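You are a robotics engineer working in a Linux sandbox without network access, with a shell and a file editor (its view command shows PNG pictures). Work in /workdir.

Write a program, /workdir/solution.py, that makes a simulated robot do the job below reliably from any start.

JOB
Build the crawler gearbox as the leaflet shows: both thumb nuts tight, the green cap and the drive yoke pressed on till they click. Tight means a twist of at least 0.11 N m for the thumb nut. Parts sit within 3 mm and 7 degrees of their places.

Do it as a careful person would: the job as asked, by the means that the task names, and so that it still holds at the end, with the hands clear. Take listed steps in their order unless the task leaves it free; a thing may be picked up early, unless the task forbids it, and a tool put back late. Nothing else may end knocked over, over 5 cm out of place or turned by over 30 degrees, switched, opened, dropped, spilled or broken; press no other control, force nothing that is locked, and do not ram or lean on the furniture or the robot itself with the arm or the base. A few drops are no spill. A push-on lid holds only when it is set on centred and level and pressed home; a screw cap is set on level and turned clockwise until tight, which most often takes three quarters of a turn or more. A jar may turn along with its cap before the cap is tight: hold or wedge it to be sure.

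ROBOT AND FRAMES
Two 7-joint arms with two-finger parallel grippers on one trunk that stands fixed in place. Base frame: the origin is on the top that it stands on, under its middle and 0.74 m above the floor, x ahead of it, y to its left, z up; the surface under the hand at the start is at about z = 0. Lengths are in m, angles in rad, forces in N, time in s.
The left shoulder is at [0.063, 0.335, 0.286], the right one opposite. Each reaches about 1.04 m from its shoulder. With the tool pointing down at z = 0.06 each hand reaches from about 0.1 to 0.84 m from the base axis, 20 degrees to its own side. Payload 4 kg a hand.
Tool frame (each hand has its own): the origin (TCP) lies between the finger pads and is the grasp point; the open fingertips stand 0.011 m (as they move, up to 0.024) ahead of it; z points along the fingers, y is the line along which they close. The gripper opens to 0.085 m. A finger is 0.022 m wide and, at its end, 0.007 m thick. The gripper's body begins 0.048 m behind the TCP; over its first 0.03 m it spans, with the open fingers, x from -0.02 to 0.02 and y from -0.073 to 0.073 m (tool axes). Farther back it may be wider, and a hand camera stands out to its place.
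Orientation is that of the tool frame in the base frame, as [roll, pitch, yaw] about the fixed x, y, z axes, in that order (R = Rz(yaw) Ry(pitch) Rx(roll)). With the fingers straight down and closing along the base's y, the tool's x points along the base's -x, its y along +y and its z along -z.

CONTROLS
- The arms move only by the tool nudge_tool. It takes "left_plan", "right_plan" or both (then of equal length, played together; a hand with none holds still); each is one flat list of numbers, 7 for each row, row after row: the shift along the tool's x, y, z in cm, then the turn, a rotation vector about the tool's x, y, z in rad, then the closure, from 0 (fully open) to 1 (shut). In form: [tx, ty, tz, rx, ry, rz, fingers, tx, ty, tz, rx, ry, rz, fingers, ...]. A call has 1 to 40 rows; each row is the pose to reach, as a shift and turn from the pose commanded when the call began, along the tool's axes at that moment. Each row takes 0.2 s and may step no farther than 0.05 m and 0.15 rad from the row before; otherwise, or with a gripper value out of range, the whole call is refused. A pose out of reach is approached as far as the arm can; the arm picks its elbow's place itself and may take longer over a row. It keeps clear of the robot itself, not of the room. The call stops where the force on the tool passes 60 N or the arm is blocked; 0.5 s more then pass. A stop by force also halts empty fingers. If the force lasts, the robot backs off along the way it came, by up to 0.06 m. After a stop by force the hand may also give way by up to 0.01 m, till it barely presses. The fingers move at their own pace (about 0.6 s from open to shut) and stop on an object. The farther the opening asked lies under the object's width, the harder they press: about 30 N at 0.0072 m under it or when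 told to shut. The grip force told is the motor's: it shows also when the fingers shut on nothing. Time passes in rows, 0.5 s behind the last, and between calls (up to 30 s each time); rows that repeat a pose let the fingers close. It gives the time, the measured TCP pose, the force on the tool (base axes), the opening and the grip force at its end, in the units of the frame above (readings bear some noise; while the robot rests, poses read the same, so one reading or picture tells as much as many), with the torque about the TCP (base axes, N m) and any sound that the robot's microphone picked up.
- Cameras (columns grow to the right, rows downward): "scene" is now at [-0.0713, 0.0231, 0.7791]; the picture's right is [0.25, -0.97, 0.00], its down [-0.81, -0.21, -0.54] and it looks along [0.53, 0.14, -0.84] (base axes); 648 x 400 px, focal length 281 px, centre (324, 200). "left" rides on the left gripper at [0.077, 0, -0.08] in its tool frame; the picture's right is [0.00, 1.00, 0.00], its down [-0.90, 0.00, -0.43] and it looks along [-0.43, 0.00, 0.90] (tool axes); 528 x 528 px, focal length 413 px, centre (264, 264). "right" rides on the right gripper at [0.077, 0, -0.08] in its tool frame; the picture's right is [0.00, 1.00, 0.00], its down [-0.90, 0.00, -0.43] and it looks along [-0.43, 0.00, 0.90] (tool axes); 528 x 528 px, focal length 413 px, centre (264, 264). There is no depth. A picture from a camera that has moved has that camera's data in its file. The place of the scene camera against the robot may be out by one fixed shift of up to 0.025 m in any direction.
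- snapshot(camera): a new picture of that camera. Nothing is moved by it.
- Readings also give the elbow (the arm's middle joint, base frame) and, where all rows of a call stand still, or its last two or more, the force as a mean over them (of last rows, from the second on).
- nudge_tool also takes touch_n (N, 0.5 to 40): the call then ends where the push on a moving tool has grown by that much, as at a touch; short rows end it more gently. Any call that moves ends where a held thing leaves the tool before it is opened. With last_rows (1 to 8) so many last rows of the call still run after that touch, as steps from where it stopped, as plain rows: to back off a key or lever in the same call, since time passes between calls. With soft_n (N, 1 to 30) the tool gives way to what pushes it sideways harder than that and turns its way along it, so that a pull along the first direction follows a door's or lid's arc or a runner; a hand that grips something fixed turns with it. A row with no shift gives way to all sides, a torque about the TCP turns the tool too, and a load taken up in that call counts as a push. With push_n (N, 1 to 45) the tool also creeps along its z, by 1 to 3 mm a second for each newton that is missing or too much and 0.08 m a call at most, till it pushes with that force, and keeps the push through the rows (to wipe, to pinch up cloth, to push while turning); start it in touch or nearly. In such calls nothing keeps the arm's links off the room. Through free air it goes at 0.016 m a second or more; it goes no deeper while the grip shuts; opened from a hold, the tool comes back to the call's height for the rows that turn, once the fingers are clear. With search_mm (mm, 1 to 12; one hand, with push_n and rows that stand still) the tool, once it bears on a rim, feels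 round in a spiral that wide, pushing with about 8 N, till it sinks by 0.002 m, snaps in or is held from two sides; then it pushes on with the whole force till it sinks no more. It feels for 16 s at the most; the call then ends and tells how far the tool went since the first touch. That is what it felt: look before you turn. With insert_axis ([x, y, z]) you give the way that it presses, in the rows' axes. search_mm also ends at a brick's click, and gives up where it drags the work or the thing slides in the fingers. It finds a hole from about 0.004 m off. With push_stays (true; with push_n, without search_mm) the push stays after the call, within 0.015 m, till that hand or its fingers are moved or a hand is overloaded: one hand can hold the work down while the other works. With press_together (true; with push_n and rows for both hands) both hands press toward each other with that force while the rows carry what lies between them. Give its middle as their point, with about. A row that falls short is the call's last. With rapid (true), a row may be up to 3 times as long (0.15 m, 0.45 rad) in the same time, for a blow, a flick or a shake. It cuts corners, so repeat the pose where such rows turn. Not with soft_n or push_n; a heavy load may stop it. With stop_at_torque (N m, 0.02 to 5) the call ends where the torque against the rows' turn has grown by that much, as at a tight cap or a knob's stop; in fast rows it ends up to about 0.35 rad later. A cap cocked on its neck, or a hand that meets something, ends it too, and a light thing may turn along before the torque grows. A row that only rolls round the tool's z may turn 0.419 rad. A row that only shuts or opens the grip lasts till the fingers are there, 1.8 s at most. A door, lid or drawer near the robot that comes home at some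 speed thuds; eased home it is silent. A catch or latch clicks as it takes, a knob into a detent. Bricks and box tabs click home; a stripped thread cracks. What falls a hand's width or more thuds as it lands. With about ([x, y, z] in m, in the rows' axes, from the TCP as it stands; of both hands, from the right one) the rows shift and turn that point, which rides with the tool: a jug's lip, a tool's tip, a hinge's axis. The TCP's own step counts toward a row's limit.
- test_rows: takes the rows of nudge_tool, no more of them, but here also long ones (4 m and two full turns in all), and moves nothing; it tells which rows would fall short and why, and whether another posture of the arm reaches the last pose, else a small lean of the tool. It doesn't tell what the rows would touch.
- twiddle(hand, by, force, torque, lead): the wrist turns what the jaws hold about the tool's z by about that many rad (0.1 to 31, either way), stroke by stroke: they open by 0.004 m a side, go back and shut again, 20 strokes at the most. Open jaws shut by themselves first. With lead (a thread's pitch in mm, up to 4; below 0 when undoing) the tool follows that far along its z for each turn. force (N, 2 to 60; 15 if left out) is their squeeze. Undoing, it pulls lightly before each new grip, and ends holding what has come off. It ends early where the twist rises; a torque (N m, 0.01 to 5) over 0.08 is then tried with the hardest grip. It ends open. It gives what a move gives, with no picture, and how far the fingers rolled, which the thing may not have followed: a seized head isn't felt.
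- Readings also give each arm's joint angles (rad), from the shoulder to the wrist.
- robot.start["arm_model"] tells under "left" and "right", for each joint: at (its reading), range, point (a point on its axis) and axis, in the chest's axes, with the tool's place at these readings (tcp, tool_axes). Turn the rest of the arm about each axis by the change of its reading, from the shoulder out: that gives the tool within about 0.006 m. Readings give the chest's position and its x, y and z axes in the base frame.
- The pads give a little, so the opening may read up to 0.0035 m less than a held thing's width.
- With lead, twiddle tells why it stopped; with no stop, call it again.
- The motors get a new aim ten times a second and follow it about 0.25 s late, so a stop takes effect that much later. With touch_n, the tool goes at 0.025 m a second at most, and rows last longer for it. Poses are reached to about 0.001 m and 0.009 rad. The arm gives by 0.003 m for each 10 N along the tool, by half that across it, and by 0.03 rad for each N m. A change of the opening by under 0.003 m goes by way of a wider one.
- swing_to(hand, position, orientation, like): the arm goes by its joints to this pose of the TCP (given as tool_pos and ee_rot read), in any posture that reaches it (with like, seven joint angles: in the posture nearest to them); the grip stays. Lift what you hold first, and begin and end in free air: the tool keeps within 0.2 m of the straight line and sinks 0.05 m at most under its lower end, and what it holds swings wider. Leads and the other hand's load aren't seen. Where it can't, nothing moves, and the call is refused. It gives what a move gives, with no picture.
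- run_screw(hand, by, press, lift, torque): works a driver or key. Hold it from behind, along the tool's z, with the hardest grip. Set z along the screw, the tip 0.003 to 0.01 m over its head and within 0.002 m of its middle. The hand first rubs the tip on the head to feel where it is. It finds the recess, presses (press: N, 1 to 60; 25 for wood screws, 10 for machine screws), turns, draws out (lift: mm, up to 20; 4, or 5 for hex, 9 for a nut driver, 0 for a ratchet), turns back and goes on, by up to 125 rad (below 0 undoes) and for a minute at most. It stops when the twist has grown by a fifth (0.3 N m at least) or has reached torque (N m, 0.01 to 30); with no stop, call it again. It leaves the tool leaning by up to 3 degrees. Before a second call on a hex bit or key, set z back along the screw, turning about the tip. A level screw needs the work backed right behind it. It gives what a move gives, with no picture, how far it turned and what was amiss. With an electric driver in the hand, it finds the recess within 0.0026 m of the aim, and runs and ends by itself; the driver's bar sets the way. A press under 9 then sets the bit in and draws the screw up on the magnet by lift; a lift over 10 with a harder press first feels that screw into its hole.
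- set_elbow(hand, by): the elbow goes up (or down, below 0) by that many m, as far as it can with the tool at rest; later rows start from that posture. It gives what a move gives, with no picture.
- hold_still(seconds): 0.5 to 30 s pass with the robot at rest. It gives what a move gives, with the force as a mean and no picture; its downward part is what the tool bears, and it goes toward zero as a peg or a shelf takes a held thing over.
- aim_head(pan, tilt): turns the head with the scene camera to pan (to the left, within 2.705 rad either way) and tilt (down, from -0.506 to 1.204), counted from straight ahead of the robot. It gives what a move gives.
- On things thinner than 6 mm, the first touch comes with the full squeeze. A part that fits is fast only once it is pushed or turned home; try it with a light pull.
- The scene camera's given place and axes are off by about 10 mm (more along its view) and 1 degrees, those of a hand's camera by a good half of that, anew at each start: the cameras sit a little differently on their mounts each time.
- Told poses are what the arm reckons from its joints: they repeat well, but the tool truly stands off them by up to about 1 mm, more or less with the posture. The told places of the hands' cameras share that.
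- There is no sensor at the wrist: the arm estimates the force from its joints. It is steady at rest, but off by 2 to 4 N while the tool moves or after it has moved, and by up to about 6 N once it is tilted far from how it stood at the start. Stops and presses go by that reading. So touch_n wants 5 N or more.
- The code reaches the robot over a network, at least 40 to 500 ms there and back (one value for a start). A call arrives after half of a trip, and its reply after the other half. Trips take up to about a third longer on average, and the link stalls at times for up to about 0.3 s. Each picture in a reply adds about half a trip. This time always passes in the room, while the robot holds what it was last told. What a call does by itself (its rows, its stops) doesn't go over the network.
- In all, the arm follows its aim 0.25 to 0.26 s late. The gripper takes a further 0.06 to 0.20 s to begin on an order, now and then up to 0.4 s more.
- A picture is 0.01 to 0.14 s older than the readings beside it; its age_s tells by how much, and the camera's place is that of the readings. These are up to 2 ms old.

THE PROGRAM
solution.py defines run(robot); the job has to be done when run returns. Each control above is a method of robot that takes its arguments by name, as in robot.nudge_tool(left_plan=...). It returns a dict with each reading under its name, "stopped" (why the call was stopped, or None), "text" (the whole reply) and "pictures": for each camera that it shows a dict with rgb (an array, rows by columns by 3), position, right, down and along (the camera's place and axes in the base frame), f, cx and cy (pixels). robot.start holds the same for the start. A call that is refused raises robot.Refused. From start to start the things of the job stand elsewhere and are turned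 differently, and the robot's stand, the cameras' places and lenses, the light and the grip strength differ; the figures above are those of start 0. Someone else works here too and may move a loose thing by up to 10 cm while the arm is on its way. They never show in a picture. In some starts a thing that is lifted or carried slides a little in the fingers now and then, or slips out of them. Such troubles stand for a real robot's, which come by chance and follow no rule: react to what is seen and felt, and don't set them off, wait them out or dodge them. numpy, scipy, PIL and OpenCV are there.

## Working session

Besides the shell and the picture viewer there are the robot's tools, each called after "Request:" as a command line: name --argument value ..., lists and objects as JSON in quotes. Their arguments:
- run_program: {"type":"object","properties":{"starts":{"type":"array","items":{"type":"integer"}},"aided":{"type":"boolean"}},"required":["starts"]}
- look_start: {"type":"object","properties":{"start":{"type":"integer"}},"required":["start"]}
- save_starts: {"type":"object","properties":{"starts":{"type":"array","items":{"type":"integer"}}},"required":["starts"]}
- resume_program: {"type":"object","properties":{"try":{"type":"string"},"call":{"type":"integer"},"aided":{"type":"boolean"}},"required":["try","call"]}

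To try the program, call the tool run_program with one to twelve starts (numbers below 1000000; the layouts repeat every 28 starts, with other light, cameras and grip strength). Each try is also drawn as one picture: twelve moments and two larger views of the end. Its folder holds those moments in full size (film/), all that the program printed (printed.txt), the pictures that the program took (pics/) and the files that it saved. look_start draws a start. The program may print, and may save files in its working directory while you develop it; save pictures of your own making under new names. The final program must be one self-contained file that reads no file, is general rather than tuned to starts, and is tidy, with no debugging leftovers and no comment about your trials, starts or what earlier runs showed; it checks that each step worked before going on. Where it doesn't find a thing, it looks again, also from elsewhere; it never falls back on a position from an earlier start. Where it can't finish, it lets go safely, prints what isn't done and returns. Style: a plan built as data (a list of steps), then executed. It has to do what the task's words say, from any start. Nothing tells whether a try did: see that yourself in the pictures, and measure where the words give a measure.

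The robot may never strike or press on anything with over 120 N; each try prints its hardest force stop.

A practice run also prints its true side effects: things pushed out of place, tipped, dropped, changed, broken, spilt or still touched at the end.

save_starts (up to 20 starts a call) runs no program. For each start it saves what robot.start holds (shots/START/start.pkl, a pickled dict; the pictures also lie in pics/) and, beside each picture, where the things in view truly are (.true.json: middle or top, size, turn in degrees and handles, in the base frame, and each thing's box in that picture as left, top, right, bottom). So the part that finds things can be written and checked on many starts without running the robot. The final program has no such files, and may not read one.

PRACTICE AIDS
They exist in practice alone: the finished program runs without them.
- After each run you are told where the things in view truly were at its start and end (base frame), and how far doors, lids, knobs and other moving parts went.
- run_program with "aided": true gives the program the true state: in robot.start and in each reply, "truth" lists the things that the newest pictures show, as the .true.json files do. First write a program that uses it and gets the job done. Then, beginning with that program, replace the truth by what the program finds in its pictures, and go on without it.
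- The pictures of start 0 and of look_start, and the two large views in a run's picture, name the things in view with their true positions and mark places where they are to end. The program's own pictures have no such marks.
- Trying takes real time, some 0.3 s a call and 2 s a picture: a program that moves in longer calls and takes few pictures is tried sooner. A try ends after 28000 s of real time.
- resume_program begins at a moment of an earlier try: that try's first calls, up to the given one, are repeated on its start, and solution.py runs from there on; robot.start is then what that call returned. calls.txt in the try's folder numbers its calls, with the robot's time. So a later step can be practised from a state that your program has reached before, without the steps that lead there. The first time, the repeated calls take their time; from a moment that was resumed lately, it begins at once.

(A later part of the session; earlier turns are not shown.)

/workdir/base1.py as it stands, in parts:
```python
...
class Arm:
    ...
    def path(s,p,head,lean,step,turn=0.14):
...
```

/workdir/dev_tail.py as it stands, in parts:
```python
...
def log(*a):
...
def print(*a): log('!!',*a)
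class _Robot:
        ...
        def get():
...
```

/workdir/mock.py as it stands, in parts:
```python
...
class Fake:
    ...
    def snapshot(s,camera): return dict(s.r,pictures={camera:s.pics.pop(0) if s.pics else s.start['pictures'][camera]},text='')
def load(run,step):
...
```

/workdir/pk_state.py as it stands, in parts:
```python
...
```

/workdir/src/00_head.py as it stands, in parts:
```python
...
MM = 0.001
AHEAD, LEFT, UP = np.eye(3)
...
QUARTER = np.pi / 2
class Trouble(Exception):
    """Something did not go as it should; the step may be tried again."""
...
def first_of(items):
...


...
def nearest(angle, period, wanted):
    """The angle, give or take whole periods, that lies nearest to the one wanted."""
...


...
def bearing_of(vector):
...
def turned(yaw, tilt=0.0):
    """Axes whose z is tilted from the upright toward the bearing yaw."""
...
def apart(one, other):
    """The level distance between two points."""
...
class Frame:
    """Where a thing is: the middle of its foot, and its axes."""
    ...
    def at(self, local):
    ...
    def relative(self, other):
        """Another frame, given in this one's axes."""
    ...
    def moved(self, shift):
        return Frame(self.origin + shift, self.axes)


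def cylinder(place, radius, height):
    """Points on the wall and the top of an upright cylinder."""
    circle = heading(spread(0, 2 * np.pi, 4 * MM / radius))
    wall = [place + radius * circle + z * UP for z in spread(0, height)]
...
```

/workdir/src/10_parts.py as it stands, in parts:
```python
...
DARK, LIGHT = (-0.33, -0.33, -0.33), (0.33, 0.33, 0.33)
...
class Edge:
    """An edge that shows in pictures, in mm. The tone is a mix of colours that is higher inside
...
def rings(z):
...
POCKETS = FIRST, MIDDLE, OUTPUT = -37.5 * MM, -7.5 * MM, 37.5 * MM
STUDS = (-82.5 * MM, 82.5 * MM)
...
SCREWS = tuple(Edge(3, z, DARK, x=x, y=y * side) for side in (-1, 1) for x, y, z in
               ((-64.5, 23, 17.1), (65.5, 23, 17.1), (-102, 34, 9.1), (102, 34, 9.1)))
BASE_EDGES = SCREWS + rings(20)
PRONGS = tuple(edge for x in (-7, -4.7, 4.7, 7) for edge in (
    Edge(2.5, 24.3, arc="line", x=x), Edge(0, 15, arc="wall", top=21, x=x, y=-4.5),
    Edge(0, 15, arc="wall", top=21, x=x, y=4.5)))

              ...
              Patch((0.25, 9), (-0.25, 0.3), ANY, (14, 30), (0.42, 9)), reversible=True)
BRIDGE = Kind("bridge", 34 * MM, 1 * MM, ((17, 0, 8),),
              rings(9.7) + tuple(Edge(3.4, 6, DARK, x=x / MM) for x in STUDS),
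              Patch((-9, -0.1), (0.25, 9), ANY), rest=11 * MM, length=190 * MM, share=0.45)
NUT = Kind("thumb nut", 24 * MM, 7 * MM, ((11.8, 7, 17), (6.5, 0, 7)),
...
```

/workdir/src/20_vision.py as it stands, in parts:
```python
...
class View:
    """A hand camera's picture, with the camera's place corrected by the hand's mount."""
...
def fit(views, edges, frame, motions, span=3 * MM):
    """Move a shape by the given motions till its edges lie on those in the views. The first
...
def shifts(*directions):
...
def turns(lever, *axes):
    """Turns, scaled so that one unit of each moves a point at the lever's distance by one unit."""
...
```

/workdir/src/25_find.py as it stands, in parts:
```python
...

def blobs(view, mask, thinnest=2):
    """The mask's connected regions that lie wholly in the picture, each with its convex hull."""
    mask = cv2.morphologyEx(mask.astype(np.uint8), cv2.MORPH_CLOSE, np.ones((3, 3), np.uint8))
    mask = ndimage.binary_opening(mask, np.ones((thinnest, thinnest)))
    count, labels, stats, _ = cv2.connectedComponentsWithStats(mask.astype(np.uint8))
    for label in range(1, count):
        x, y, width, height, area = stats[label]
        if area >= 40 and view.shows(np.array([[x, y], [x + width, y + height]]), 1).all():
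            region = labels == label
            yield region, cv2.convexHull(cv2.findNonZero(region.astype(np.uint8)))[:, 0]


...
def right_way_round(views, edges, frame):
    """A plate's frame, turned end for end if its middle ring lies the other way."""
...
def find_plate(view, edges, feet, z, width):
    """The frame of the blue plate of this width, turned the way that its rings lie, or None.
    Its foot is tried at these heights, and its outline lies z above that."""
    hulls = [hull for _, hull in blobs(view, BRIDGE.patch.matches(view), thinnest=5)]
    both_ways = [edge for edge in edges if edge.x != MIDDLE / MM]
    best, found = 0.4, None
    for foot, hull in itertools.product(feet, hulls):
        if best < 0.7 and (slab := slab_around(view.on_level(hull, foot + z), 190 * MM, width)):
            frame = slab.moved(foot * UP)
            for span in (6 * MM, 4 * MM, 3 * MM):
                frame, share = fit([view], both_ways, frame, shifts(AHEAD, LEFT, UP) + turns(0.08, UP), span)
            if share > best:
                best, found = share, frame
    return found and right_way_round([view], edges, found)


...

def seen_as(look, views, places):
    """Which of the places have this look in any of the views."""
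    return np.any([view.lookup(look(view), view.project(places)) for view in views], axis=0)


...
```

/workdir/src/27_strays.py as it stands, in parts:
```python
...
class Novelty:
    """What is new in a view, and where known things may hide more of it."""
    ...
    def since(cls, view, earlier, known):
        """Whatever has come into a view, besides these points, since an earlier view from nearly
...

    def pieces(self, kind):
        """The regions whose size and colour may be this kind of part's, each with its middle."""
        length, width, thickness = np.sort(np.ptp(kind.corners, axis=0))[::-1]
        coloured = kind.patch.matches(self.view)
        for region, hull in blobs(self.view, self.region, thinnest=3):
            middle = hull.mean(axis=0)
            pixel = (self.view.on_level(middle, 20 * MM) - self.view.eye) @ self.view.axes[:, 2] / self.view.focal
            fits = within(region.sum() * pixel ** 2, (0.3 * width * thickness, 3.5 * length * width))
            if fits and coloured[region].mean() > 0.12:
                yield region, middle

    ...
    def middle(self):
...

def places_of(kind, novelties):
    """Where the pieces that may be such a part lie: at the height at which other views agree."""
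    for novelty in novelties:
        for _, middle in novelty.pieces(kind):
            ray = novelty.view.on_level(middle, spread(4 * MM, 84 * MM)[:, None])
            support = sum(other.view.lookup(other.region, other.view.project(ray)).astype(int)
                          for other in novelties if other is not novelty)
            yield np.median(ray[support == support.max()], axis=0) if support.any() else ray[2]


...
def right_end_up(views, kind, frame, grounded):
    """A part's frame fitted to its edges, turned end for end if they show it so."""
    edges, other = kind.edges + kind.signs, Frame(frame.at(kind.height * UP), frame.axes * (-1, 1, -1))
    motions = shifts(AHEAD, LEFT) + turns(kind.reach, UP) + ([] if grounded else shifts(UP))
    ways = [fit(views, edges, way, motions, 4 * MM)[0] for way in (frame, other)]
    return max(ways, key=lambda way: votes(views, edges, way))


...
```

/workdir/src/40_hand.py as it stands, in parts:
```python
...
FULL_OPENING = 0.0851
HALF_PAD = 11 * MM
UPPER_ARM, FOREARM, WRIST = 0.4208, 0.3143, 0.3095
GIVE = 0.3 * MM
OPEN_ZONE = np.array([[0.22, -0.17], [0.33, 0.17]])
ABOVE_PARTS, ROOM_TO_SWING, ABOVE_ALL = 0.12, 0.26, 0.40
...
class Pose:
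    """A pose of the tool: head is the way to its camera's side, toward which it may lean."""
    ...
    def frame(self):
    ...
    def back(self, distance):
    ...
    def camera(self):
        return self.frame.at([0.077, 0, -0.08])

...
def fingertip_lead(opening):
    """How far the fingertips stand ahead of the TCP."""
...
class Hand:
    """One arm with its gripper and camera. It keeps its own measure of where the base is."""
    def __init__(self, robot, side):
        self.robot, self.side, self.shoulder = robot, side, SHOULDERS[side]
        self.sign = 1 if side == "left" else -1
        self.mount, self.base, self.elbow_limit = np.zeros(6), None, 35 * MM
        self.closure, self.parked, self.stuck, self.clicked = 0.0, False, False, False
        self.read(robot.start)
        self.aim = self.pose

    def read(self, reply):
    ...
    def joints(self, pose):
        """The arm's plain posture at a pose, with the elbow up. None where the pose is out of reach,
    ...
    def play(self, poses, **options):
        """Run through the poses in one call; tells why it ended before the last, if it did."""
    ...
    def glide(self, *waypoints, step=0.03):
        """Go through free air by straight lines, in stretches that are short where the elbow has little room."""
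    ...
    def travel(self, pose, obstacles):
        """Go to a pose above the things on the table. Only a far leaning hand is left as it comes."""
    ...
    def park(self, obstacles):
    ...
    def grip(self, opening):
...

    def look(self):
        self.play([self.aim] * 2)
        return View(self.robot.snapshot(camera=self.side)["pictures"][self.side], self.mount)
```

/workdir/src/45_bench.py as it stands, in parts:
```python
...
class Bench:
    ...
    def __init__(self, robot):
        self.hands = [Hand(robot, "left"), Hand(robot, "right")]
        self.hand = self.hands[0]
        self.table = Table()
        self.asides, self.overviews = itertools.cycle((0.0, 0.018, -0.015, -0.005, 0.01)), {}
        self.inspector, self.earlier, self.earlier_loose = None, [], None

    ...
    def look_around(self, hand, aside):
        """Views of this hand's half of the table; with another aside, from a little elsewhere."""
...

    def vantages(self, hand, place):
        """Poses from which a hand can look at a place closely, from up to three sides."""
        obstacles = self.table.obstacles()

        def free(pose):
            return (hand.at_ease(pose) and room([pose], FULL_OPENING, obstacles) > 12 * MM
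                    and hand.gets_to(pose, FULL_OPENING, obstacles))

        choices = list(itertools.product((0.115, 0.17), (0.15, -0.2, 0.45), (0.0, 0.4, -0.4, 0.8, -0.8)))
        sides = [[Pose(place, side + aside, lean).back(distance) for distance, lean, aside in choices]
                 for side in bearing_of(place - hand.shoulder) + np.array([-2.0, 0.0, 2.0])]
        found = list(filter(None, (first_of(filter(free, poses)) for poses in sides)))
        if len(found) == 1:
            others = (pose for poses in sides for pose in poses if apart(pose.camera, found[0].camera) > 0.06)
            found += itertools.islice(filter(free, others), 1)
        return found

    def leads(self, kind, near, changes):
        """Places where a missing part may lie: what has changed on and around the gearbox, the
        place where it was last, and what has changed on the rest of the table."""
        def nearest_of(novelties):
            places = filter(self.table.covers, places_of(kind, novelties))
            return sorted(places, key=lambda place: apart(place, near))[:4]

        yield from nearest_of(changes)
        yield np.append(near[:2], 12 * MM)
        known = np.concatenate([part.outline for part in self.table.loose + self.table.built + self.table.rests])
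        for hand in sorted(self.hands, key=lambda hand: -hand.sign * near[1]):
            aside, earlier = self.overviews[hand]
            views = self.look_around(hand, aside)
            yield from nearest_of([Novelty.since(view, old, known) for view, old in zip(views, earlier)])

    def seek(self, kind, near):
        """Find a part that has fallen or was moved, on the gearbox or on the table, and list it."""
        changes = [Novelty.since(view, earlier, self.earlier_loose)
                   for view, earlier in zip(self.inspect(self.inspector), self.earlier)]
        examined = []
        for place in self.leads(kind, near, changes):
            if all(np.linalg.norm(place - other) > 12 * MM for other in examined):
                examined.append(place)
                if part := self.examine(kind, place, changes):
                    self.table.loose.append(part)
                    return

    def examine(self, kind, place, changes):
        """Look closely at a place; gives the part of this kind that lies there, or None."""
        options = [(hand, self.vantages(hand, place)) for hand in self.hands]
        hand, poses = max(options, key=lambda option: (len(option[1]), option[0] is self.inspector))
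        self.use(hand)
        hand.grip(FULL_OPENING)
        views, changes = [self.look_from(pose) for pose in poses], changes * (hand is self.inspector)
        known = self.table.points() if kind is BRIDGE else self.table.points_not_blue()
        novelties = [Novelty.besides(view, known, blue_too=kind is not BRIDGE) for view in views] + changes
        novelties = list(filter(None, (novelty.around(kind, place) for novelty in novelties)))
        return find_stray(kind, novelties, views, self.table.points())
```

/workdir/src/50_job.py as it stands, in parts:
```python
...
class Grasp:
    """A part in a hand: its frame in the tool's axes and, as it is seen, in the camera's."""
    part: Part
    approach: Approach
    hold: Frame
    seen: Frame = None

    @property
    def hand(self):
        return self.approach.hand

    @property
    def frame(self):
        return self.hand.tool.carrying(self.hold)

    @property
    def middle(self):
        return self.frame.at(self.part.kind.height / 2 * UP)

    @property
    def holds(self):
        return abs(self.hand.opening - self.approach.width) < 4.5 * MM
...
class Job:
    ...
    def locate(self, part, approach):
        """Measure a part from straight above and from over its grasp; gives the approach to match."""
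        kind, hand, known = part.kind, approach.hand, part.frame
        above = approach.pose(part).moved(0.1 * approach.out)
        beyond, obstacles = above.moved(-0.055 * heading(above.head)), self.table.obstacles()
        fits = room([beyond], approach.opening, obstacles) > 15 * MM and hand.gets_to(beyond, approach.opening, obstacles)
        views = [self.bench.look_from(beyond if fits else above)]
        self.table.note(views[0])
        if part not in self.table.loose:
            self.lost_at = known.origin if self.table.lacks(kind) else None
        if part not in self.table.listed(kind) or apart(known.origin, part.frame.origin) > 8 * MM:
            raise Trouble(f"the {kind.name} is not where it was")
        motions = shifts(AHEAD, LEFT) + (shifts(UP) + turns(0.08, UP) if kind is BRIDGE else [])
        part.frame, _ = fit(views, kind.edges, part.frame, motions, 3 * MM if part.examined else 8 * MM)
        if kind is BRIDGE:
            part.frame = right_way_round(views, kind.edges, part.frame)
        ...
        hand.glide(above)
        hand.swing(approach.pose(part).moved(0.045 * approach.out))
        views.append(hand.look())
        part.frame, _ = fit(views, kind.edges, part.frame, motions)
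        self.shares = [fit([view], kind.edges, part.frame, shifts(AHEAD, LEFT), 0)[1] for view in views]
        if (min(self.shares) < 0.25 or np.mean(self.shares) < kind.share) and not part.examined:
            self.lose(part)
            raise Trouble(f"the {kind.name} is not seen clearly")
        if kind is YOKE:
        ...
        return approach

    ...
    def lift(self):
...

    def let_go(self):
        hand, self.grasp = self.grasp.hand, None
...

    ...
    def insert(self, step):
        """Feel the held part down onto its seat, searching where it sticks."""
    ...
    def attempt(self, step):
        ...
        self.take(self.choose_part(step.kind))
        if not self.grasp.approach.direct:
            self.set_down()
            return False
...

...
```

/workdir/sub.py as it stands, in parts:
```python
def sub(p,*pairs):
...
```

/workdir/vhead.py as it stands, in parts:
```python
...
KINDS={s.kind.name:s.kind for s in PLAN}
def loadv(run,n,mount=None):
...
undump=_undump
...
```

```bash
cd /workdir; cat > t51.py <<'E'
import glob,pickle,sys,numpy as np
np.set_printoptions(precision=2,suppress=True,linewidth=170)
for run in sys.argv[1:]:
    E={'left':[],'right':[]}
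    for f in sorted(glob.glob(f'runs/{run}/v*.pkl')):
        d=pickle.load(open(f,'rb'));o,A=d['tool'];E[d['side']].append((np.array(d['pic']['position'])-o,A))
    s=run[-2:]
    for side,L in E.items():
        M=np.concatenate([np.hstack([A,np.eye(3)]) for _,A in L]);b=np.concatenate([e for e,_ in L])*1000
        r=b-M[:,:3]@[77,0,-80];r=r.reshape(-1,3)
        s+='  %s mean %s std %s'%(side[0],r.mean(0),r.std(0))
    print(s)
E
python3 t51.py 032_start{14,15,16,17,18,19,20,21,22,23,24,25}
```

```text
14  l mean [-1.14 -0.66  0.12] std [0.16 0.16 0.16]  r mean [ 0.48 -0.2  -0.33] std [0.17 0.17 0.16]
15  l mean [-0.86 -0.36  0.09] std [0.15 0.16 0.21]  r mean [ 0.37 -0.18 -0.24] std [0.18 0.18 0.16]
16  l mean [ 0.55 -0.97  0.08] std [0.17 0.15 0.17]  r mean [ 0.1   0.38 -0.26] std [0.18 0.17 0.17]
17  l mean [ 0.19 -0.94  0.08] std [0.15 0.15 0.16]  r mean [ 0.21  0.24 -0.28] std [0.18 0.17 0.16]
18  l mean [-0.49  0.86  0.09] std [0.18 0.14 0.16]  r mean [-0.13 -0.39 -0.22] std [0.18 0.17 0.17]
19  l mean [-1.15  0.3   0.15] std [0.16 0.18 0.17]  r mean [ 0.18 -0.45 -0.28] std [0.18 0.17 0.15]
20  l mean [-0.74  0.94  0.12] std [0.18 0.16 0.17]  r mean [-0.06 -0.49 -0.27] std [0.16 0.18 0.17]
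21  l mean [-0.57 -0.56  0.05] std [0.16 0.19 0.17]  r mean [ 0.29 -0.04 -0.22] std [0.17 0.16 0.18]
22  l mean [-0.78 -0.99  0.16] std [0.18 0.15 0.17]  r mean [ 0.48 -0.   -0.32] std [0.15 0.18 0.18]
23  l mean [-0.74 -0.62  0.16] std [0.16 0.16 0.16]  r mean [ 0.4  -0.12 -0.26] std [0.18 0.16 0.15]
24  l mean [0.87 0.21 0.08] std [0.15 0.2  0.18]  r mean [-0.28  0.19 -0.24] std [0.17 0.18 0.15]
25  l mean [ 1.1  -0.5   0.12] std [0.16 0.19 0.15]  r mean [-0.1   0.42 -0.3 ] std [0.17 0.16 0.15]
```

```bash
cd /workdir; cat > t52.py <<'E'
from vhead import *
for run in sys.argv[1:]:
    E={'left':[],'right':[]};B={};H={'left':[],'right':[]};Mo={}
    for f in sorted(glob.glob(f'runs/{run}/v*.pkl')):
        d=pickle.load(open(f,'rb'));o,A=d['tool'];E[d['side']].append(np.array(d['pic']['position'])-o-A@[.077,0,-.08])
        if d['base']: B[d['side']]=d['base'][0];Mo[d['side']]=d['mount']
    e={k:np.mean(v,0)*1000 for k,v in E.items()}
    print(run[-2:],'el-er',e['left']-e['right'],'bl-br',(B['left']-B['right'])*1000,'bl',B['left']*1000,'br',B['right']*1000)
E
python3 t52.py 032_start{14,15,16,17,18,19,20,21,22,23,24,25}; ls shots | head -30; python3 -c "
import json,glob
for s in (0,1,2,3):
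    f=glob.glob(f'shots/{s}/**/*scene*.true.json',recursive=True)[0];d=json.load(open(f));print([t for t in (d if isinstance(d,list) else d.get('things',d)) if 'base' in str(t)[:60]][:1])
"
```

```text
14 el-er [-1.62 -0.46  0.46] bl-br [-1.39 -0.63  0.01] bl [276.22   7.05   0.  ] br [277.61   7.68  -0.  ]
15 el-er [-1.23 -0.18  0.33] bl-br [-0.43 -0.1  -0.  ] bl [276.05 -92.88   0.  ] br [276.48 -92.79   0.  ]
16 el-er [ 0.45 -1.35  0.35] bl-br [ 0.18 -2.07  0.  ] bl [277.56 -93.57   0.  ] br [277.37 -91.5    0.  ]
17 el-er [-0.02 -1.18  0.37] bl-br [-0.16 -1.4   0.  ] bl [277.18   6.7    0.  ] br [277.34   8.1    0.  ]
18 el-er [-0.36  1.26  0.31] bl-br [0.09 1.2  0.  ] bl [277.11   8.22   0.  ] br [277.02   7.02   0.  ]
19 el-er [-1.32  0.76  0.44] bl-br [-1.26  0.84 -0.01] bl [225.89 -42.05  -0.01] br [227.15 -42.89   0.  ]
20 el-er [-0.68  1.43  0.39] bl-br [-0.49  1.5  -0.  ] bl [276.1    8.34  -0.  ] br [276.59   6.84  -0.  ]
21 el-er [-0.86 -0.52  0.27] bl-br [-1.18 -0.9  -0.01] bl [276.26 -93.1   -0.  ] br [277.44 -92.2    0.  ]
22 el-er [-1.26 -0.98  0.47] bl-br [-1.29 -0.92  0.01] bl [276.09   6.58   0.01] br [277.38   7.5   -0.  ]
23 el-er [-1.14 -0.5   0.42] bl-br [-1.8  -0.76 -0.01] bl [275.57 -93.06  -0.  ] br [277.36 -92.29   0.  ]
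24 el-er [1.14 0.03 0.32] bl-br [ 0.97  0.19 -0.  ] bl [277.68 -91.84  -0.  ] br [276.72 -92.02   0.  ]
25 el-er [ 1.2  -0.92  0.42] bl-br [ 1.66 -1.7  -0.01] bl [228.23   6.92  -0.  ] br [226.57   8.63   0.  ]
0
1
10
11
12
13
2
3
4
5
6
7
8
9
[]
[]
[]
[]
```

```bash
cd /workdir; cp -r src old/src_ctx8
python3 t51.py 026_start{28,29,30,31,32,33,34,35,36,37,38,39} 2>/dev/null | cut -c1-150 | head -14; cat sub.py; cat mock.py
```

```text
28  l mean [1.35 0.27 0.16] std [0.17 0.18 0.16]  r mean [-0.38  0.31 -0.32] std [0.17 0.18 0.16]
def sub(p,*pairs):
    p='/workdir/src/'+p;s=open(p).read()
    for a,b in zip(pairs[::2],pairs[1::2]):
        assert a in s,(p,a);s=s.replace(a,b)
    open(p,'w').write(s)
# offline smoke test of the built dev solution.py with an ideal kinematic robot
import os,sys,glob,pickle,numpy as np
os.chdir('/workdir');src=open('solution.py').read();os.makedirs('/tmp/mock',exist_ok=True);os.chdir('/tmp/mock');open('log.txt','w')
exec(compile(src,'solution.py','exec'))
class Fake:
    class Refused(Exception): pass
    def __init__(s): s.start=pickle.load(open('/workdir/shots/0/start.pkl','rb'));s.r=dict(s.start);s.width=0;s.pics=[];s.r['text']='';s.r['stopped']=None;s.job=None
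    def put(s,side,F):
        s.r[side+'_tool_pos']=list(F.origin);s.r[side+'_ee_rot']=list(Rotation.from_matrix(F.axes).as_euler('xyz'));h=[h for h in s.job.bench.hands if h.side==side][0]
        s.r[side+'_joint angles']=h.joints(Pose(F.origin,np.arctan2(F.axes[0,1],-F.axes[1,1]),np.arctan2(-F.axes[2,0],-F.axes[2,2]))) or [0]*7;s.r[side+'_elbow']=h.shoulder+(0,0,.4);s.r['clock']+=1
    def nudge_tool(s,left_plan=None,right_plan=None,**o):
        side='left' if left_plan else 'right';a=np.array(left_plan or right_plan).reshape(-1,7);assert len(a)<=40,len(a)
        assert np.linalg.norm(np.diff(a[:,:3],axis=0,prepend=0),axis=1).max()<5.01
        F=Frame(np.array(s.r[side+'_tool_pos']),Rotation.from_euler('xyz',s.r[side+'_ee_rot']).as_matrix()).carrying(Frame(a[-1,:3]/100,Rotation.from_rotvec(a[-1,3:6]).as_matrix()))
        s.put(side,F);s.r[side+'_opening']=max(s.width,.0851*(1-a[-1,6]));return dict(s.r)
    def swing_to(s,hand,position,orientation,like): s.put(hand,Frame(np.array(position),Rotation.from_euler('xyz',orientation).as_matrix()));return dict(s.r)
    def set_elbow(s,**k): return dict(s.r)
    def snapshot(s,camera): return dict(s.r,pictures={camera:s.pics.pop(0) if s.pics else s.start['pictures'][camera]},text='')
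def load(run,step):
    f=Fake();R=_Robot(f);job=_undump(f'/workdir/runs/{run}/state{step:02d}.pkl',R)[0];_S['job']=f.job=job;_S['last']=f.r
    if not hasattr(job.table,'plate'): job.table.plate=np.zeros((0,3))
    for h in job.bench.hands: h.elbow_limit=.035;f.put(h.side,h.aim.frame)
    return f,job
pic=lambda run,n:pickle.load(open(glob.glob(f'/workdir/runs/{run}/v{n:03d}_*')[0],'rb'))['pic']
if __name__=='__main__':
    f,job=load('026_start38',4);part=_undump('/workdir/runs/026_start38/ex070.pkl')['part'];job.table.loose.append(part)
    try: job.take(part)
    except Trouble as e: log('trouble',e)
    job.recover()
    f,job=load('026_start34',0);part=_undump('/workdir/runs/026_start34/ex043.pkl')['part'];job.table.loose.append(part);f.width=.007;job.take(part);job.set_down()
    f,job=load('026_start37',18);ns=sorted(int(x.split('/v')[-1][:3]) for x in glob.glob('/workdir/runs/026_start37/v*_18.pkl'));f.pics=[pic('026_start37',n) for n in ns[-2:]]
    job.table.loose=[p for p in job.table.loose if p.kind is not YOKE]
    cal=pickle.load(open(glob.glob(f'/workdir/runs/026_start37/v{ns[-1]:03d}_*')[0],'rb'))['side'];job.bench.hand=[h for h in job.bench.hands if h.side==cal][0]
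    log(job.accept(PLAN[18]));job.locate=lambda p,a:a;f.width=.017;Grasp.watch=lambda s:None;job.take(job.choose_part(YOKE));h=job.grasp.hand;log(h.aim);job.bring(PLAN[18]);log(h.aim,job.grasp.frame.yaw,h.base.yaw);job.insert(PLAN[18])
    f,job=load('026_start37',0);Job.locate=lambda s,p,a:a;t=Job.take
    def take(s,p): f.width=p.kind.width;t(s,p)
    Job.take=take;g=Hand.grip
    def grip(s,o): g(s,o)
    f.r['clock']=2900;zoo(job,np.random.default_rng(0))
    _print(''.join(l for l in open('log.txt') if not l.startswith('  #'))[:3000])
```

```bash
cd /workdir; cat > t53.py <<'E'
from vhead import *
import re
studs=tuple(Edge(3.4,6,DARK,x=x/MM) for x in STUDS)
def probe(run,ns,p,yaw):
    Vs=[loadv(run,n) for n in ns];F=Frame(np.array(p)*MM,turned(yaw))
    M=shifts(AHEAD,LEFT,UP)+turns(.08,UP)
    F,_=fit(Vs[:1],BRIDGE.edges,F,M,8*MM);F=right_way_round(Vs[:1],BRIDGE.edges,F);F,_=fit(Vs,BRIDGE.edges,F,M)
    sh=[fit([v],BRIDGE.edges,F,shifts(AHEAD,LEFT),0)[1] for v in Vs]
    s='%s %s ring %.2f %.2f'%(run[-2:],ns[0],*sh)
    for r in (4.5,5,5.5):
        H=studs+tuple(Edge(r,6,DARK,x=x/MM) for x in POCKETS);best=(0,)
        for way in (0,np.pi):
            G=Frame(np.array(p)*MM,turned(yaw+way))
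            for span in (6*MM,3*MM): G,h=fit(Vs,H,G,M,span)
            if h>best[0]: best=h,G
        h,G=best;s+=' | r%.1f %.2f z%.1f rings %.2f'%(r,h,G.origin[2]*1000,fit(Vs,rings(9.7),G,shifts(AHEAD,LEFT),0)[1])
    print(s)
probe('032_start24',(118,119),(365.3,-13.6,11),1.62)
probe('032_start24',(143,144),(365.5,-14,11),1.62)
probe('032_start24',(154,155),(365.2,-13.3,11),1.62)
for s in range(14,26):
    L=open(f'runs/032_start{s}/log.txt').read()
    m=re.search(r' approach bridge.*\n located v(\d+) \[(.*?)\] yaw (\S+)',L)
    if m: probe(f'032_start{s}',(int(m[1])-1,int(m[1])),list(map(float,m[2].split())),float(m[3]))
E
python3 -W ignore t53.py
```

```text
24 118 ring 0.17 0.26 | r4.5 0.39 z10.5 rings 0.00 | r5.0 0.48 z11.5 rings 0.00 | r5.5 0.99 z11.3 rings 0.00
24 143 ring 0.17 0.15 | r4.5 0.37 z10.3 rings 0.01 | r5.0 0.53 z10.9 rings 0.00 | r5.5 0.98 z11.1 rings 0.00
24 154 ring 0.17 0.25 | r4.5 0.43 z10.3 rings 0.00 | r5.0 0.56 z11.2 rings 0.00 | r5.5 0.99 z11.1 rings 0.00
14 122 ring 0.75 0.68 | r4.5 0.44 z11.5 rings 0.67 | r5.0 0.69 z11.2 rings 0.67 | r5.5 0.98 z10.9 rings 0.65
15 95 ring 0.66 0.68 | r4.5 0.42 z11.9 rings 0.63 | r5.0 0.49 z11.1 rings 0.65 | r5.5 0.99 z11.2 rings 0.64
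16 107 ring 0.76 0.66 | r4.5 0.42 z10.6 rings 0.63 | r5.0 0.57 z11.2 rings 0.67 | r5.5 1.00 z11.1 rings 0.68
17 116 ring 0.70 0.67 | r4.5 0.41 z11.1 rings 0.58 | r5.0 0.48 z11.3 rings 0.63 | r5.5 1.00 z11.3 rings 0.63
18 93 ring 0.78 0.69 | r4.5 0.40 z10.7 rings 0.63 | r5.0 0.67 z11.3 rings 0.65 | r5.5 0.98 z11.0 rings 0.64
19 114 ring 0.70 0.71 | r4.5 0.45 z11.9 rings 0.64 | r5.0 0.62 z11.0 rings 0.68 | r5.5 0.99 z10.8 rings 0.66
20 93 ring 0.70 0.66 | r4.5 0.41 z11.1 rings 0.63 | r5.0 0.57 z11.4 rings 0.67 | r5.5 0.97 z10.8 rings 0.68
21 95 ring 0.60 0.64 | r4.5 0.44 z12.0 rings 0.63 | r5.0 0.46 z11.2 rings 0.50 | r5.5 0.99 z11.2 rings 0.53
22 124 ring 0.73 0.63 | r4.5 0.35 z11.3 rings 0.41 | r5.0 0.65 z11.4 rings 0.64 | r5.5 0.99 z11.2 rings 0.66
23 104 ring 0.73 0.68 | r4.5 0.42 z10.6 rings 0.56 | r5.0 0.55 z11.6 rings 0.66 | r5.5 1.00 z11.5 rings 0.65
24 99 ring 0.68 0.68 | r4.5 0.41 z11.2 rings 0.63 | r5.0 0.49 z11.4 rings 0.62 | r5.5 1.00 z11.3 rings 0.62
25 98 ring 0.72 0.71 | r4.5 0.41 z11.7 rings 0.63 | r5.0 0.56 z11.4 rings 0.69 | r5.5 0.99 z10.9 rings 0.70
```

```bash
cd /workdir; cat > /tmp/e.py <<'E'
import sys;sys.path.insert(0,'/workdir')
from sub import sub
sub('40_hand.py','''        self.closure, self.parked, self.stuck, self.clicked = 0.0, False, False, False
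''','''        self.closure, self.parked, self.stuck, self.clicked = 0.0, False, False, False
        self.offsets = []
''','''    def look(self):
        self.play([self.aim] * 2)
        return View(self.robot.snapshot(camera=self.side)["pictures"][self.side], self.mount)
''','''    def look(self):
        """A view whose place agrees with the tool's readings, from which the told one stands a little off."""
        self.play([self.aim] * 2)
        picture = self.robot.snapshot(camera=self.side)["pictures"][self.side]
        self.offsets.append(picture["position"] - self.tool.at(CAMERA))
        return View(dict(picture, position=picture["position"] - np.median(self.offsets, axis=0)), self.mount)
''','self.frame.at([0.077, 0, -0.08])','self.frame.at(CAMERA)','''HALF_PAD = 11 * MM
''','''HALF_PAD = 11 * MM
CAMERA = np.array([0.077, 0, -0.08])
''')
sub('27_strays.py','''    def pieces(self, kind):
        """The regions whose size and colour may be this kind of part's, each with its middle."""''','''    def pieces(self, kind, in_colour=True):
        """The regions whose size and, if asked, colour may be this kind of part's, each with its middle."""''',
'if fits and coloured[region].mean() > 0.12:','if fits and (coloured[region].mean() > 0.12 or not in_colour):',
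'def places_of(kind, novelties):','def places_of(kind, novelties, in_colour):','novelty.pieces(kind):\n            ray','novelty.pieces(kind, in_colour):\n            ray')
E
python3 /tmp/e.py; cat > t54.py <<'E'
from vhead import *
import re
def uniq(P):
    out=[]
    for p in P:
        if all(np.linalg.norm(p-q)>.012 for q in out): out.append(p)
    return out
for run in sys.argv[1:]:
    step=None;done=0
    for l in open(f'runs/{run}/log.txt'):
        if l.startswith('STEP'): step=int(l.split()[1]);fresh=True
        m=re.match(r' seek (.*?) \[.*v(\d+)',l)
        if m and fresh:
            fresh=False;job=undump(f'runs/{run}/state{step:02d}.pkl')[0];B=job.bench;kind=KINDS[m[1]];n0=int(m[2])
            known=np.concatenate([p.outline for p in B.table.loose+B.table.built+B.table.rests]);G={'left':[],'right':[],'box':[]}
            for n in range(n0+1,n0+22):
                try: V=loadv(run,n)
                except Exception: break
                if V.held: break
                hand=[h for h in B.hands if h.side==V.side][0]
                for o in B.overviews[hand][1]:
                    if np.linalg.norm(o.eye-V.eye)<.005 and len(G[V.side])<4: G[V.side].append(Novelty.since(V,o,known))
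                if n<n0+3: G['box'].append(Novelty.since(V,B.earlier[n-n0-1],B.earlier_loose))
            s=''
            for k,N in G.items():
                if N: s+=' %s %d/%d'%(k,*[len(uniq(filter(B.table.covers,places_of(kind,N,c)))) for c in (True,False)])
            print(run[1:3]+run[9:],step,kind.name,s)
E
python3 -W ignore t54.py 032_start{14,16,17,19,23,24} 031_start{84,85,86,87,88,90,91,94} | cut -c1-90 | paste - - | column -t -s$'\t'
```

```text
bash: column: command not found
```

```bash
cd /workdir; python3 -W ignore t54.py 032_start{14,16,17,19,23,24} 031_start{84,85,86,87,88,90,91,94} | cut -c1-90 | paste - - - | head -30
```

```text
3214 2 bearing  left 0/2 right 0/0 box 0/0	3214 8 large gear  box 1/1	3214 14 bearing  left 0/3 right 0/1 box 0/0
3216 2 bearing  box 1/1	3216 15 thumb nut  right 1/2 box 0/0	3217 2 bearing  left 1/1 box 0/0
3219 2 bearing  left 1/1 box 0/0	3223 0 bearing  box 1/1	3224 11 bridge  box 2/2
3184 0 thumb nut  box 1/1	3184 1 drive yoke  box 0/1	3184 2 green cap  box 1/2
3184 3 long shaft  box 1/2	3184 4 thumb nut  box 1/1	3184 5 spacer  box 0/0
3184 6 spur gear  box 1/1	3184 7 small gear  right 1/1 box 0/1	3184 8 spacer  right 1/2 box 0/1
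3184 9 short shaft  box 0/1	3184 10 bearing  box 1/2	3185 0 spacer  box 1/1
3185 1 thumb nut  box 1/2	3185 2 green cap  right 1/1 box 1/3	3185 3 long shaft  left 1/2 right 0/2 box 1/3
3185 4 drive yoke  box 1/3	3185 5 thumb nut  box 1/2	3185 6 small gear  box 1/3
3185 7 thumb nut  right 1/2 box 0/2	3185 8 spur gear  box 0/3	3185 9 bearing  box 2/4
3185 10 spacer  box 0/2	3185 11 short shaft  box 3/5	3186 0 spacer  box 0/0
3186 1 drive yoke  left 0/2 right 0/0 box 0/1	3186 2 thumb nut  box 0/1	3186 3 green cap  left 1/1 box 0/1
3186 4 long shaft  box 2/2	3186 5 thumb nut  box 1/2	3187 0 drive yoke  left 1/1 box 0/0
3187 1 thumb nut  box 0/0	3187 2 thumb nut  left 1/1 box 0/0	3187 3 spacer  box 1/1
3187 4 green cap  left 2/2 box 0/1	3187 5 output shaft  box 1/2	3187 6 spacer  box 1/1
3187 7 bearing  right 1/2 box 0/0	3187 8 short shaft  box 1/1	3188 0 short shaft  box 1/1
3188 1 thumb nut  right 1/1 box 0/0	3188 2 green cap  right 1/1 box 0/1	3188 3 spacer  box 1/2
3188 4 drive yoke  box 1/2	3188 5 thumb nut  box 0/1	3188 6 spur gear  right 1/2 box 0/0
3188 7 bearing  box 1/2	3188 8 spacer  box 1/2	3188 9 short shaft  box 1/3
3191 0 spacer  box 0/0	3191 1 green cap  right 1/3 box 0/0	3191 2 thumb nut  left 1/1 box 0/0
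3191 3 long shaft  box 1/1	3191 4 drive yoke  left 1/3 box 0/0	3191 5 thumb nut  box 1/1
3191 6 spacer  right 1/1 box 0/0	3191 7 large gear  box 1/2	3194 0 thumb nut  box 0/0
3194 1 thumb nut  box 1/1	3194 2 long shaft  box 1/1	3194 3 spacer  left 2/4 box 0/1
3194 4 drive yoke  left 1/2 box 0/1	3194 5 green cap  right 1/1 box 0/1	3194 6 large gear  left 1/1 right 3/3 box 1/1
3194 7 bearing  left 2/7 box 0/1	3194 8 spur gear  box 2/4	
```

```bash
cd /workdir; cat > /tmp/e.py <<'E'
import sys;sys.path.insert(0,'/workdir')
from sub import sub
sub('00_head.py','''        return Frame(self.origin + shift, self.axes)
''','''        return Frame(self.origin + shift, self.axes)

    def flipped(self, height):
        """The frame of a thing of this height that lies in the same place, the other way up."""
        return Frame(self.at(height * UP), self.axes * (-1, 1, -1))
''')
sub('27_strays.py','''    edges, other = kind.edges + kind.signs, Frame(frame.at(kind.height * UP), frame.axes * (-1, 1, -1))
''','''    edges = kind.edges + kind.signs
''','for way in (frame, other)]','for way in (frame, frame.flipped(kind.height))]')
sub('10_parts.py','''BASE_EDGES = SCREWS + rings(20)
''','''BASE_EDGES = SCREWS + rings(20)
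STUD_HOLES = tuple(Edge(3.4, 6, DARK, x=x / MM) for x in STUDS)
SHAFT_HOLES = tuple(Edge(5.5, 6, DARK, x=x / MM) for x in POCKETS)
''','''((17, 0, 8),),
              rings(9.7) + tuple(Edge(3.4, 6, DARK, x=x / MM) for x in STUDS),
''','''((17, 0, 8),), rings(9.7) + STUD_HOLES,
''')
sub('25_find.py','''def seen_as(look''','''def find_overturned_bridge(views, near):
    """The frame of a bridge near this one that shows its holes but no rings, or None."""
    for yaw in (near.yaw, near.yaw + np.pi):
        frame = Frame(near.origin, turned(yaw))
        for span in (8 * MM, 3 * MM):
            frame, share = fit(views, STUD_HOLES + SHAFT_HOLES, frame, PLATE_MOTIONS, span)
        if share > 0.7 and fit(views, rings(9.7), frame, shifts(AHEAD, LEFT), 0)[1] < 0.2:
            return frame.flipped(6 * MM)
    return None


def seen_as(look''','shifts(AHEAD, LEFT, UP) + turns(0.08, UP)','PLATE_MOTIONS','''def blobs(view''','''PLATE_MOTIONS = shifts(AHEAD, LEFT, UP) + turns(0.08, UP)


def blobs(view''')
sub('45_bench.py','''        self.inspector, self''','''        self.slants = itertools.cycle((0.0, 0.5, -0.5))
        self.inspector, self''',
'def vantages(self, hand, place):','def vantages(self, hand, place, slant):',
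'for side in bearing_of(place - hand.shoulder) + np.array([-2.0, 0.0, 2.0])]','for side in bearing_of(place - hand.shoulder) + np.array([-2.0, 0.0, 2.0]) + slant]',
'''        """Places where a missing part may lie: what has changed on and around the gearbox, the
        place where it was last, and what has changed on the rest of the table."""
        def nearest_of(novelties):
            places = filter(self.table.covers, places_of(kind, novelties))
            return sorted(places, key=lambda place: apart(place, near))[:4]
''','''        """Places where a missing part may lie: what has changed on and around the gearbox, the
        place where it was last, and what has changed on the rest of the table. Changes in another
        colour than its own come last, as it may show only its rim."""
        def nearest_of(novelties, in_colour=True):
            places = filter(self.table.covers, places_of(kind, novelties, in_colour))
            return sorted(places, key=lambda place: apart(place, near))[:12]
''','''        for hand in sorted(self.hands, key=lambda hand: -hand.sign * near[1]):
            aside, earlier = self.overviews[hand]
            views = self.look_around(hand, aside)
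            yield from nearest_of([Novelty.since(view, old, known) for view, old in zip(views, earlier)])
''','''        halves = []
        for hand in sorted(self.hands, key=lambda hand: -hand.sign * near[1]):
            aside, earlier = self.overviews[hand]
            views = self.look_around(hand, aside)
            halves.append([Novelty.since(view, old, known) for view, old in zip(views, earlier)])
            yield from nearest_of(halves[-1])
        for novelties in halves + [changes]:
            yield from nearest_of(novelties, in_colour=False)
''','''        examined = []
''','''        examined, slant = [], next(self.slants)
''','self.examine(kind, place, changes):','self.examine(kind, place, changes, slant):','def examine(self, kind, place, changes):','def examine(self, kind, place, changes, slant):','self.vantages(hand, place))','self.vantages(hand, place, slant))')
sub('40_hand.py','''    @property
    def elbow_drift''','''    @property
    def facing(self):
        """A pose high above this hand's side of the table, from which it can swing in to meet the other."""
        return Pose(MEETING + (0, 0.16 * self.sign, 0.08), -self.sign * QUARTER)

    @property
    def elbow_drift''','''OPEN_ZONE =''','''MEETING = np.array([0.38, 0, 0.32])
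OPEN_ZONE =''')
sub('50_job.py','''        motions = shifts(AHEAD, LEFT) + (shifts(UP) + turns(0.08, UP) if kind is BRIDGE else [])
''','''        motions = PLATE_MOTIONS if kind is BRIDGE else shifts(AHEAD, LEFT)
''','''        views.append(hand.look())
        part.frame, _ = fit(views, kind.edges, part.frame, motions)
''','''        views.append(hand.look())
        if kind is BRIDGE and (overturned := find_overturned_bridge(views, known)):
            part.frame = overturned
            return replace(approach, head=nearest(overturned.yaw, np.pi, approach.head), direct=False)
        part.frame, _ = fit(views, kind.edges, part.frame, motions)
''','''    def let_go(self):''','''    def hand_over(self):
        """Turn the held bridge over: it is raised on end, and the other hand takes it from its other face."""
        grasp, giver, width = self.grasp, self.grasp.hand, BRIDGE.width
        taker, obstacles = first_of(hand for hand in self.bench.hands if hand is not giver), self.table.obstacles()
        self.lift()
        giver.travel(giver.facing, obstacles)
        taker.grip(width + 30 * MM)
        taker.travel(taker.facing, obstacles)
        try:
            giver.glide(Pose(MEETING, giver.facing.head, grasp.approach.lean - QUARTER).back(fingertip_lead(width)))
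            pose = Pose(grasp.middle + 40 * MM * UP, taker.facing.head, -QUARTER).back(fingertip_lead(width) - 7 * MM)
            taker.glide(pose.back(0.03))
            taker.glide(pose, step=5 * MM)
            taker.grip(0)
            passed = Grasp(grasp.part, replace(grasp.approach, hand=taker, lean=0.0), taker.tool.relative(grasp.frame))
            if not passed.holds:
                raise Trouble("the other hand did not get hold of the bridge")
            self.grasp, self.bench.hand = passed, taker
        finally:
            empty = giver if self.bench.hand is taker else taker
            empty.grip(width + 30 * MM)
            empty.glide(empty.facing)
            empty.park(obstacles)
        taker.glide(taker.facing)

    def let_go(self):''','''        if not self.grasp.approach.direct:
''','''        if step.kind is BRIDGE and self.grasp.frame.axes[2, 2] < 0:
            self.hand_over()
        if not self.grasp.approach.direct:
''')
E
python3 /tmp/e.py; grep -n "PLATE_MOTIONS" src/*.py | cut -c1-140; cat > /tmp/a.py <<'E'
exec(open('/workdir/vhead.py').read())
class R: start=pickle.load(open('/workdir/shots/0/start.pkl','rb'))
for side in('left','right'):
    h=Hand(R,side);h.elbow_limit=.06
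    for lean,dz,b in ((0,0,.023),(.45,0,.023),(0,.04,.016)):
        end=Pose(MEETING+dz*UP,h.facing.head,lean-QUARTER).back(b)
        W=[h.facing]+h.way([h.facing,end.back(.03*(dz>0)),end],.06)
        print(side,lean,dz,len(W),'wrist y max %.3f'%max(abs(p.frame.at(-WRIST*UP)[1]) for p in W))
        for p in W[::4]+W[-1:]: print('   ',p.position,round(p.lean,2),h.joints(p) and np.array(h.joints(p)))
    break
h=Hand(R,'right');print(np.array(h.joints(Pose(MEETING,h.facing.head,-QUARTER).back(.02))))
E
python3 /tmp/a.py
```

```text
src/25_find.py:5:PLATE_MOTIONS = shifts(AHEAD, LEFT, UP) + turns(0.08, UP)
src/25_find.py:77:                frame, share = fit([view], both_ways, frame, PLATE_MOTIONS, span)
src/25_find.py:97:            frame, share = fit(views, STUD_HOLES + SHAFT_HOLES, frame, PLATE_MOTIONS, span)
src/25_find.py:167:    base, _ = fit([view], BASE_EDGES, base, PLATE_MOTIONS, 2 * MM)
src/50_job.py:253:        motions = PLATE_MOTIONS if kind is BRIDGE else shifts(AHEAD, LEFT)
left 0 0 15 wrist y max 0.345
    [0.38 0.16 0.4 ] 0.0 [0.5  0.11 0.   1.44 0.   1.59 1.07]
    [0.38 0.12 0.38] -0.48 [ 0.23  0.04  0.    1.71 -0.49  1.3   1.45]
    [0.38 0.08 0.35] -0.97 [ 0.01  0.14  0.    2.03 -1.06  1.24  2.07]
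    [0.38 0.03 0.33] -1.45 None
    [0.38 0.02 0.32] -1.57 None
left 0.45 0 11 wrist y max 0.299
    [0.38 0.16 0.4 ] 0.0 [0.5  0.11 0.   1.44 0.   1.59 1.07]
    [0.38 0.1  0.37] -0.5 [ 0.27  0.05  0.    1.73 -0.5   1.26  1.43]
    [0.38 0.04 0.34] -1.0 [ 0.12  0.17  0.    2.06 -1.16  1.14  2.11]
    [0.38 0.02 0.33] -1.12 [ 0.11  0.25  0.    2.14 -1.33  1.17  2.31]
left 0 0.04 15 wrist y max 0.364
    [0.38 0.16 0.4 ] 0.0 [0.5  0.11 0.   1.44 0.   1.59 1.07]
    [0.38 0.12 0.39] -0.48 [ 0.21  0.03  0.    1.68 -0.49  1.35  1.45]
    [0.38 0.09 0.38] -0.97 [-0.03  0.1   0.    1.98 -1.02  1.31  2.02]
    [0.38 0.05 0.36] -1.45 [-0.09  0.4   0.    2.23 -1.44  1.51  2.63]
    [0.38 0.02 0.36] -1.57 None
None
```

```bash
cd /workdir; python3 - <<'E'
import sys;sys.path.insert(0,'/workdir')
from sub import sub
sub('40_hand.py','0.08), -self.sign * QUARTER)','0.08), self.sign * QUARTER)','[0.38, 0, 0.32]','[0.40, 0, 0.34]')
sub('50_job.py','grasp.approach.lean - QUARTER','grasp.approach.lean + QUARTER','taker.facing.head, -QUARTER)','taker.facing.head, QUARTER)','taker.glide(pose.back(0.03))','taker.glide(pose.back(0.02))')
E
sed -i 's/lean-QUARTER/lean+QUARTER/; s/,-QUARTER/,QUARTER/; s/\.03\*(dz/.02*(dz/' /tmp/a.py; python3 /tmp/a.py; python3 -c "
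import pickle;d=pickle.load(open('shots/0/start.pkl','rb'));print([j['range'] for j in d['arm_model']['left']['joints']] if 'joints' in d['arm_model']['left'] else d['arm_model']['left'])"
```

```text
left 0 0 15 wrist y max 0.345
    [0.4  0.16 0.42] 0.0 [ 0.48  0.16  0.    1.32 -0.    1.66 -2.05]
    [0.4  0.12 0.4 ] 0.48 [ 0.21  0.08  0.    1.61 -0.48  1.37 -1.71]
    [0.4  0.08 0.37] 0.97 [ 0.01  0.15  0.    1.94 -1.04  1.28 -1.14]
    [0.4  0.03 0.35] 1.45 [-0.02  0.47  0.    2.19 -1.5   1.47 -0.49]
    [0.4  0.02 0.34] 1.57 [ 0.01  0.59  0.    2.22 -1.58  1.57 -0.34]
left 0.45 0 18 wrist y max 0.369
    [0.4  0.16 0.42] 0.0 [ 0.48  0.16  0.    1.32 -0.    1.66 -2.05]
    [0.4  0.13 0.4 ] 0.51 [ 0.18  0.07  0.    1.62 -0.51  1.38 -1.67]
    [0.4  0.09 0.37] 1.01 [-0.05  0.16  0.    1.95 -1.06  1.33 -1.08]
    [0.4  0.06 0.35] 1.52 [-0.09  0.51  0.    2.19 -1.47  1.56 -0.44]
    [0.4  0.02 0.33] 2.02 None
    [0.4  0.02 0.33] 2.02 None
left 0 0.04 15 wrist y max 0.356
    [0.4  0.16 0.42] 0.0 [ 0.48  0.16  0.    1.32 -0.    1.66 -2.05]
    [0.4  0.12 0.41] 0.48 [ 0.2   0.07  0.    1.57 -0.48  1.41 -1.72]
    [0.4  0.08 0.4 ] 0.97 [-0.01  0.12  0.    1.88 -1.01  1.34 -1.2 ]
    [0.4  0.05 0.38] 1.45 [-0.05  0.38  0.    2.15 -1.46  1.5  -0.62]
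    [0.4  0.02 0.38] 1.57 [ 0.03  0.48  0.    2.19 -1.6   1.56 -0.47]
[ 0.02  0.59  0.    2.22 -1.59  1.57 -0.34]
{'at': [0.56549, 0.43127, 1.07809, 1.3528, -0.37682, 1.57394, -2.6714], 'range': [[-3.05433, 3.05433], [-2.19911, 2.19911], [-3.05433, 3.05433], [0.03491, 2.53073], [-3.05433, 3.05433], [-2.04204, 2.04204], [-3.05433, 3.05433]], 'point': [[0.06, 0.33, -0.1283], [0.0629, 0.3345, 0.0], [0.1406, 0.2928, 0.1911], [0.2175, 0.2404, 0.3799], [0.406, 0.3295, 0.3783], [0.5005, 0.3774, 0.3786], [0.5006, 0.3773, 0.2111]], 'axis': [[0.0, 0.0, -1.0], [0.5358, 0.8443, 0.0], [0.353, -0.224, 0.9084], [-0.4223, 0.8283, 0.3684], [0.8915, 0.453, 0.0033], [-0.453, 0.8915, 0.0004], [0.0, 0.0005, -1.0]], 'slides': [False, False, False, False, False, False, False], 'tcp': [0.5006, 0.3773, 0.0691], 'tool_axes': [[-1.0, 0.0, 0.0], [0.0, 1.0, 0.0005], [0.0, 0.0005, -1.0]]}
```

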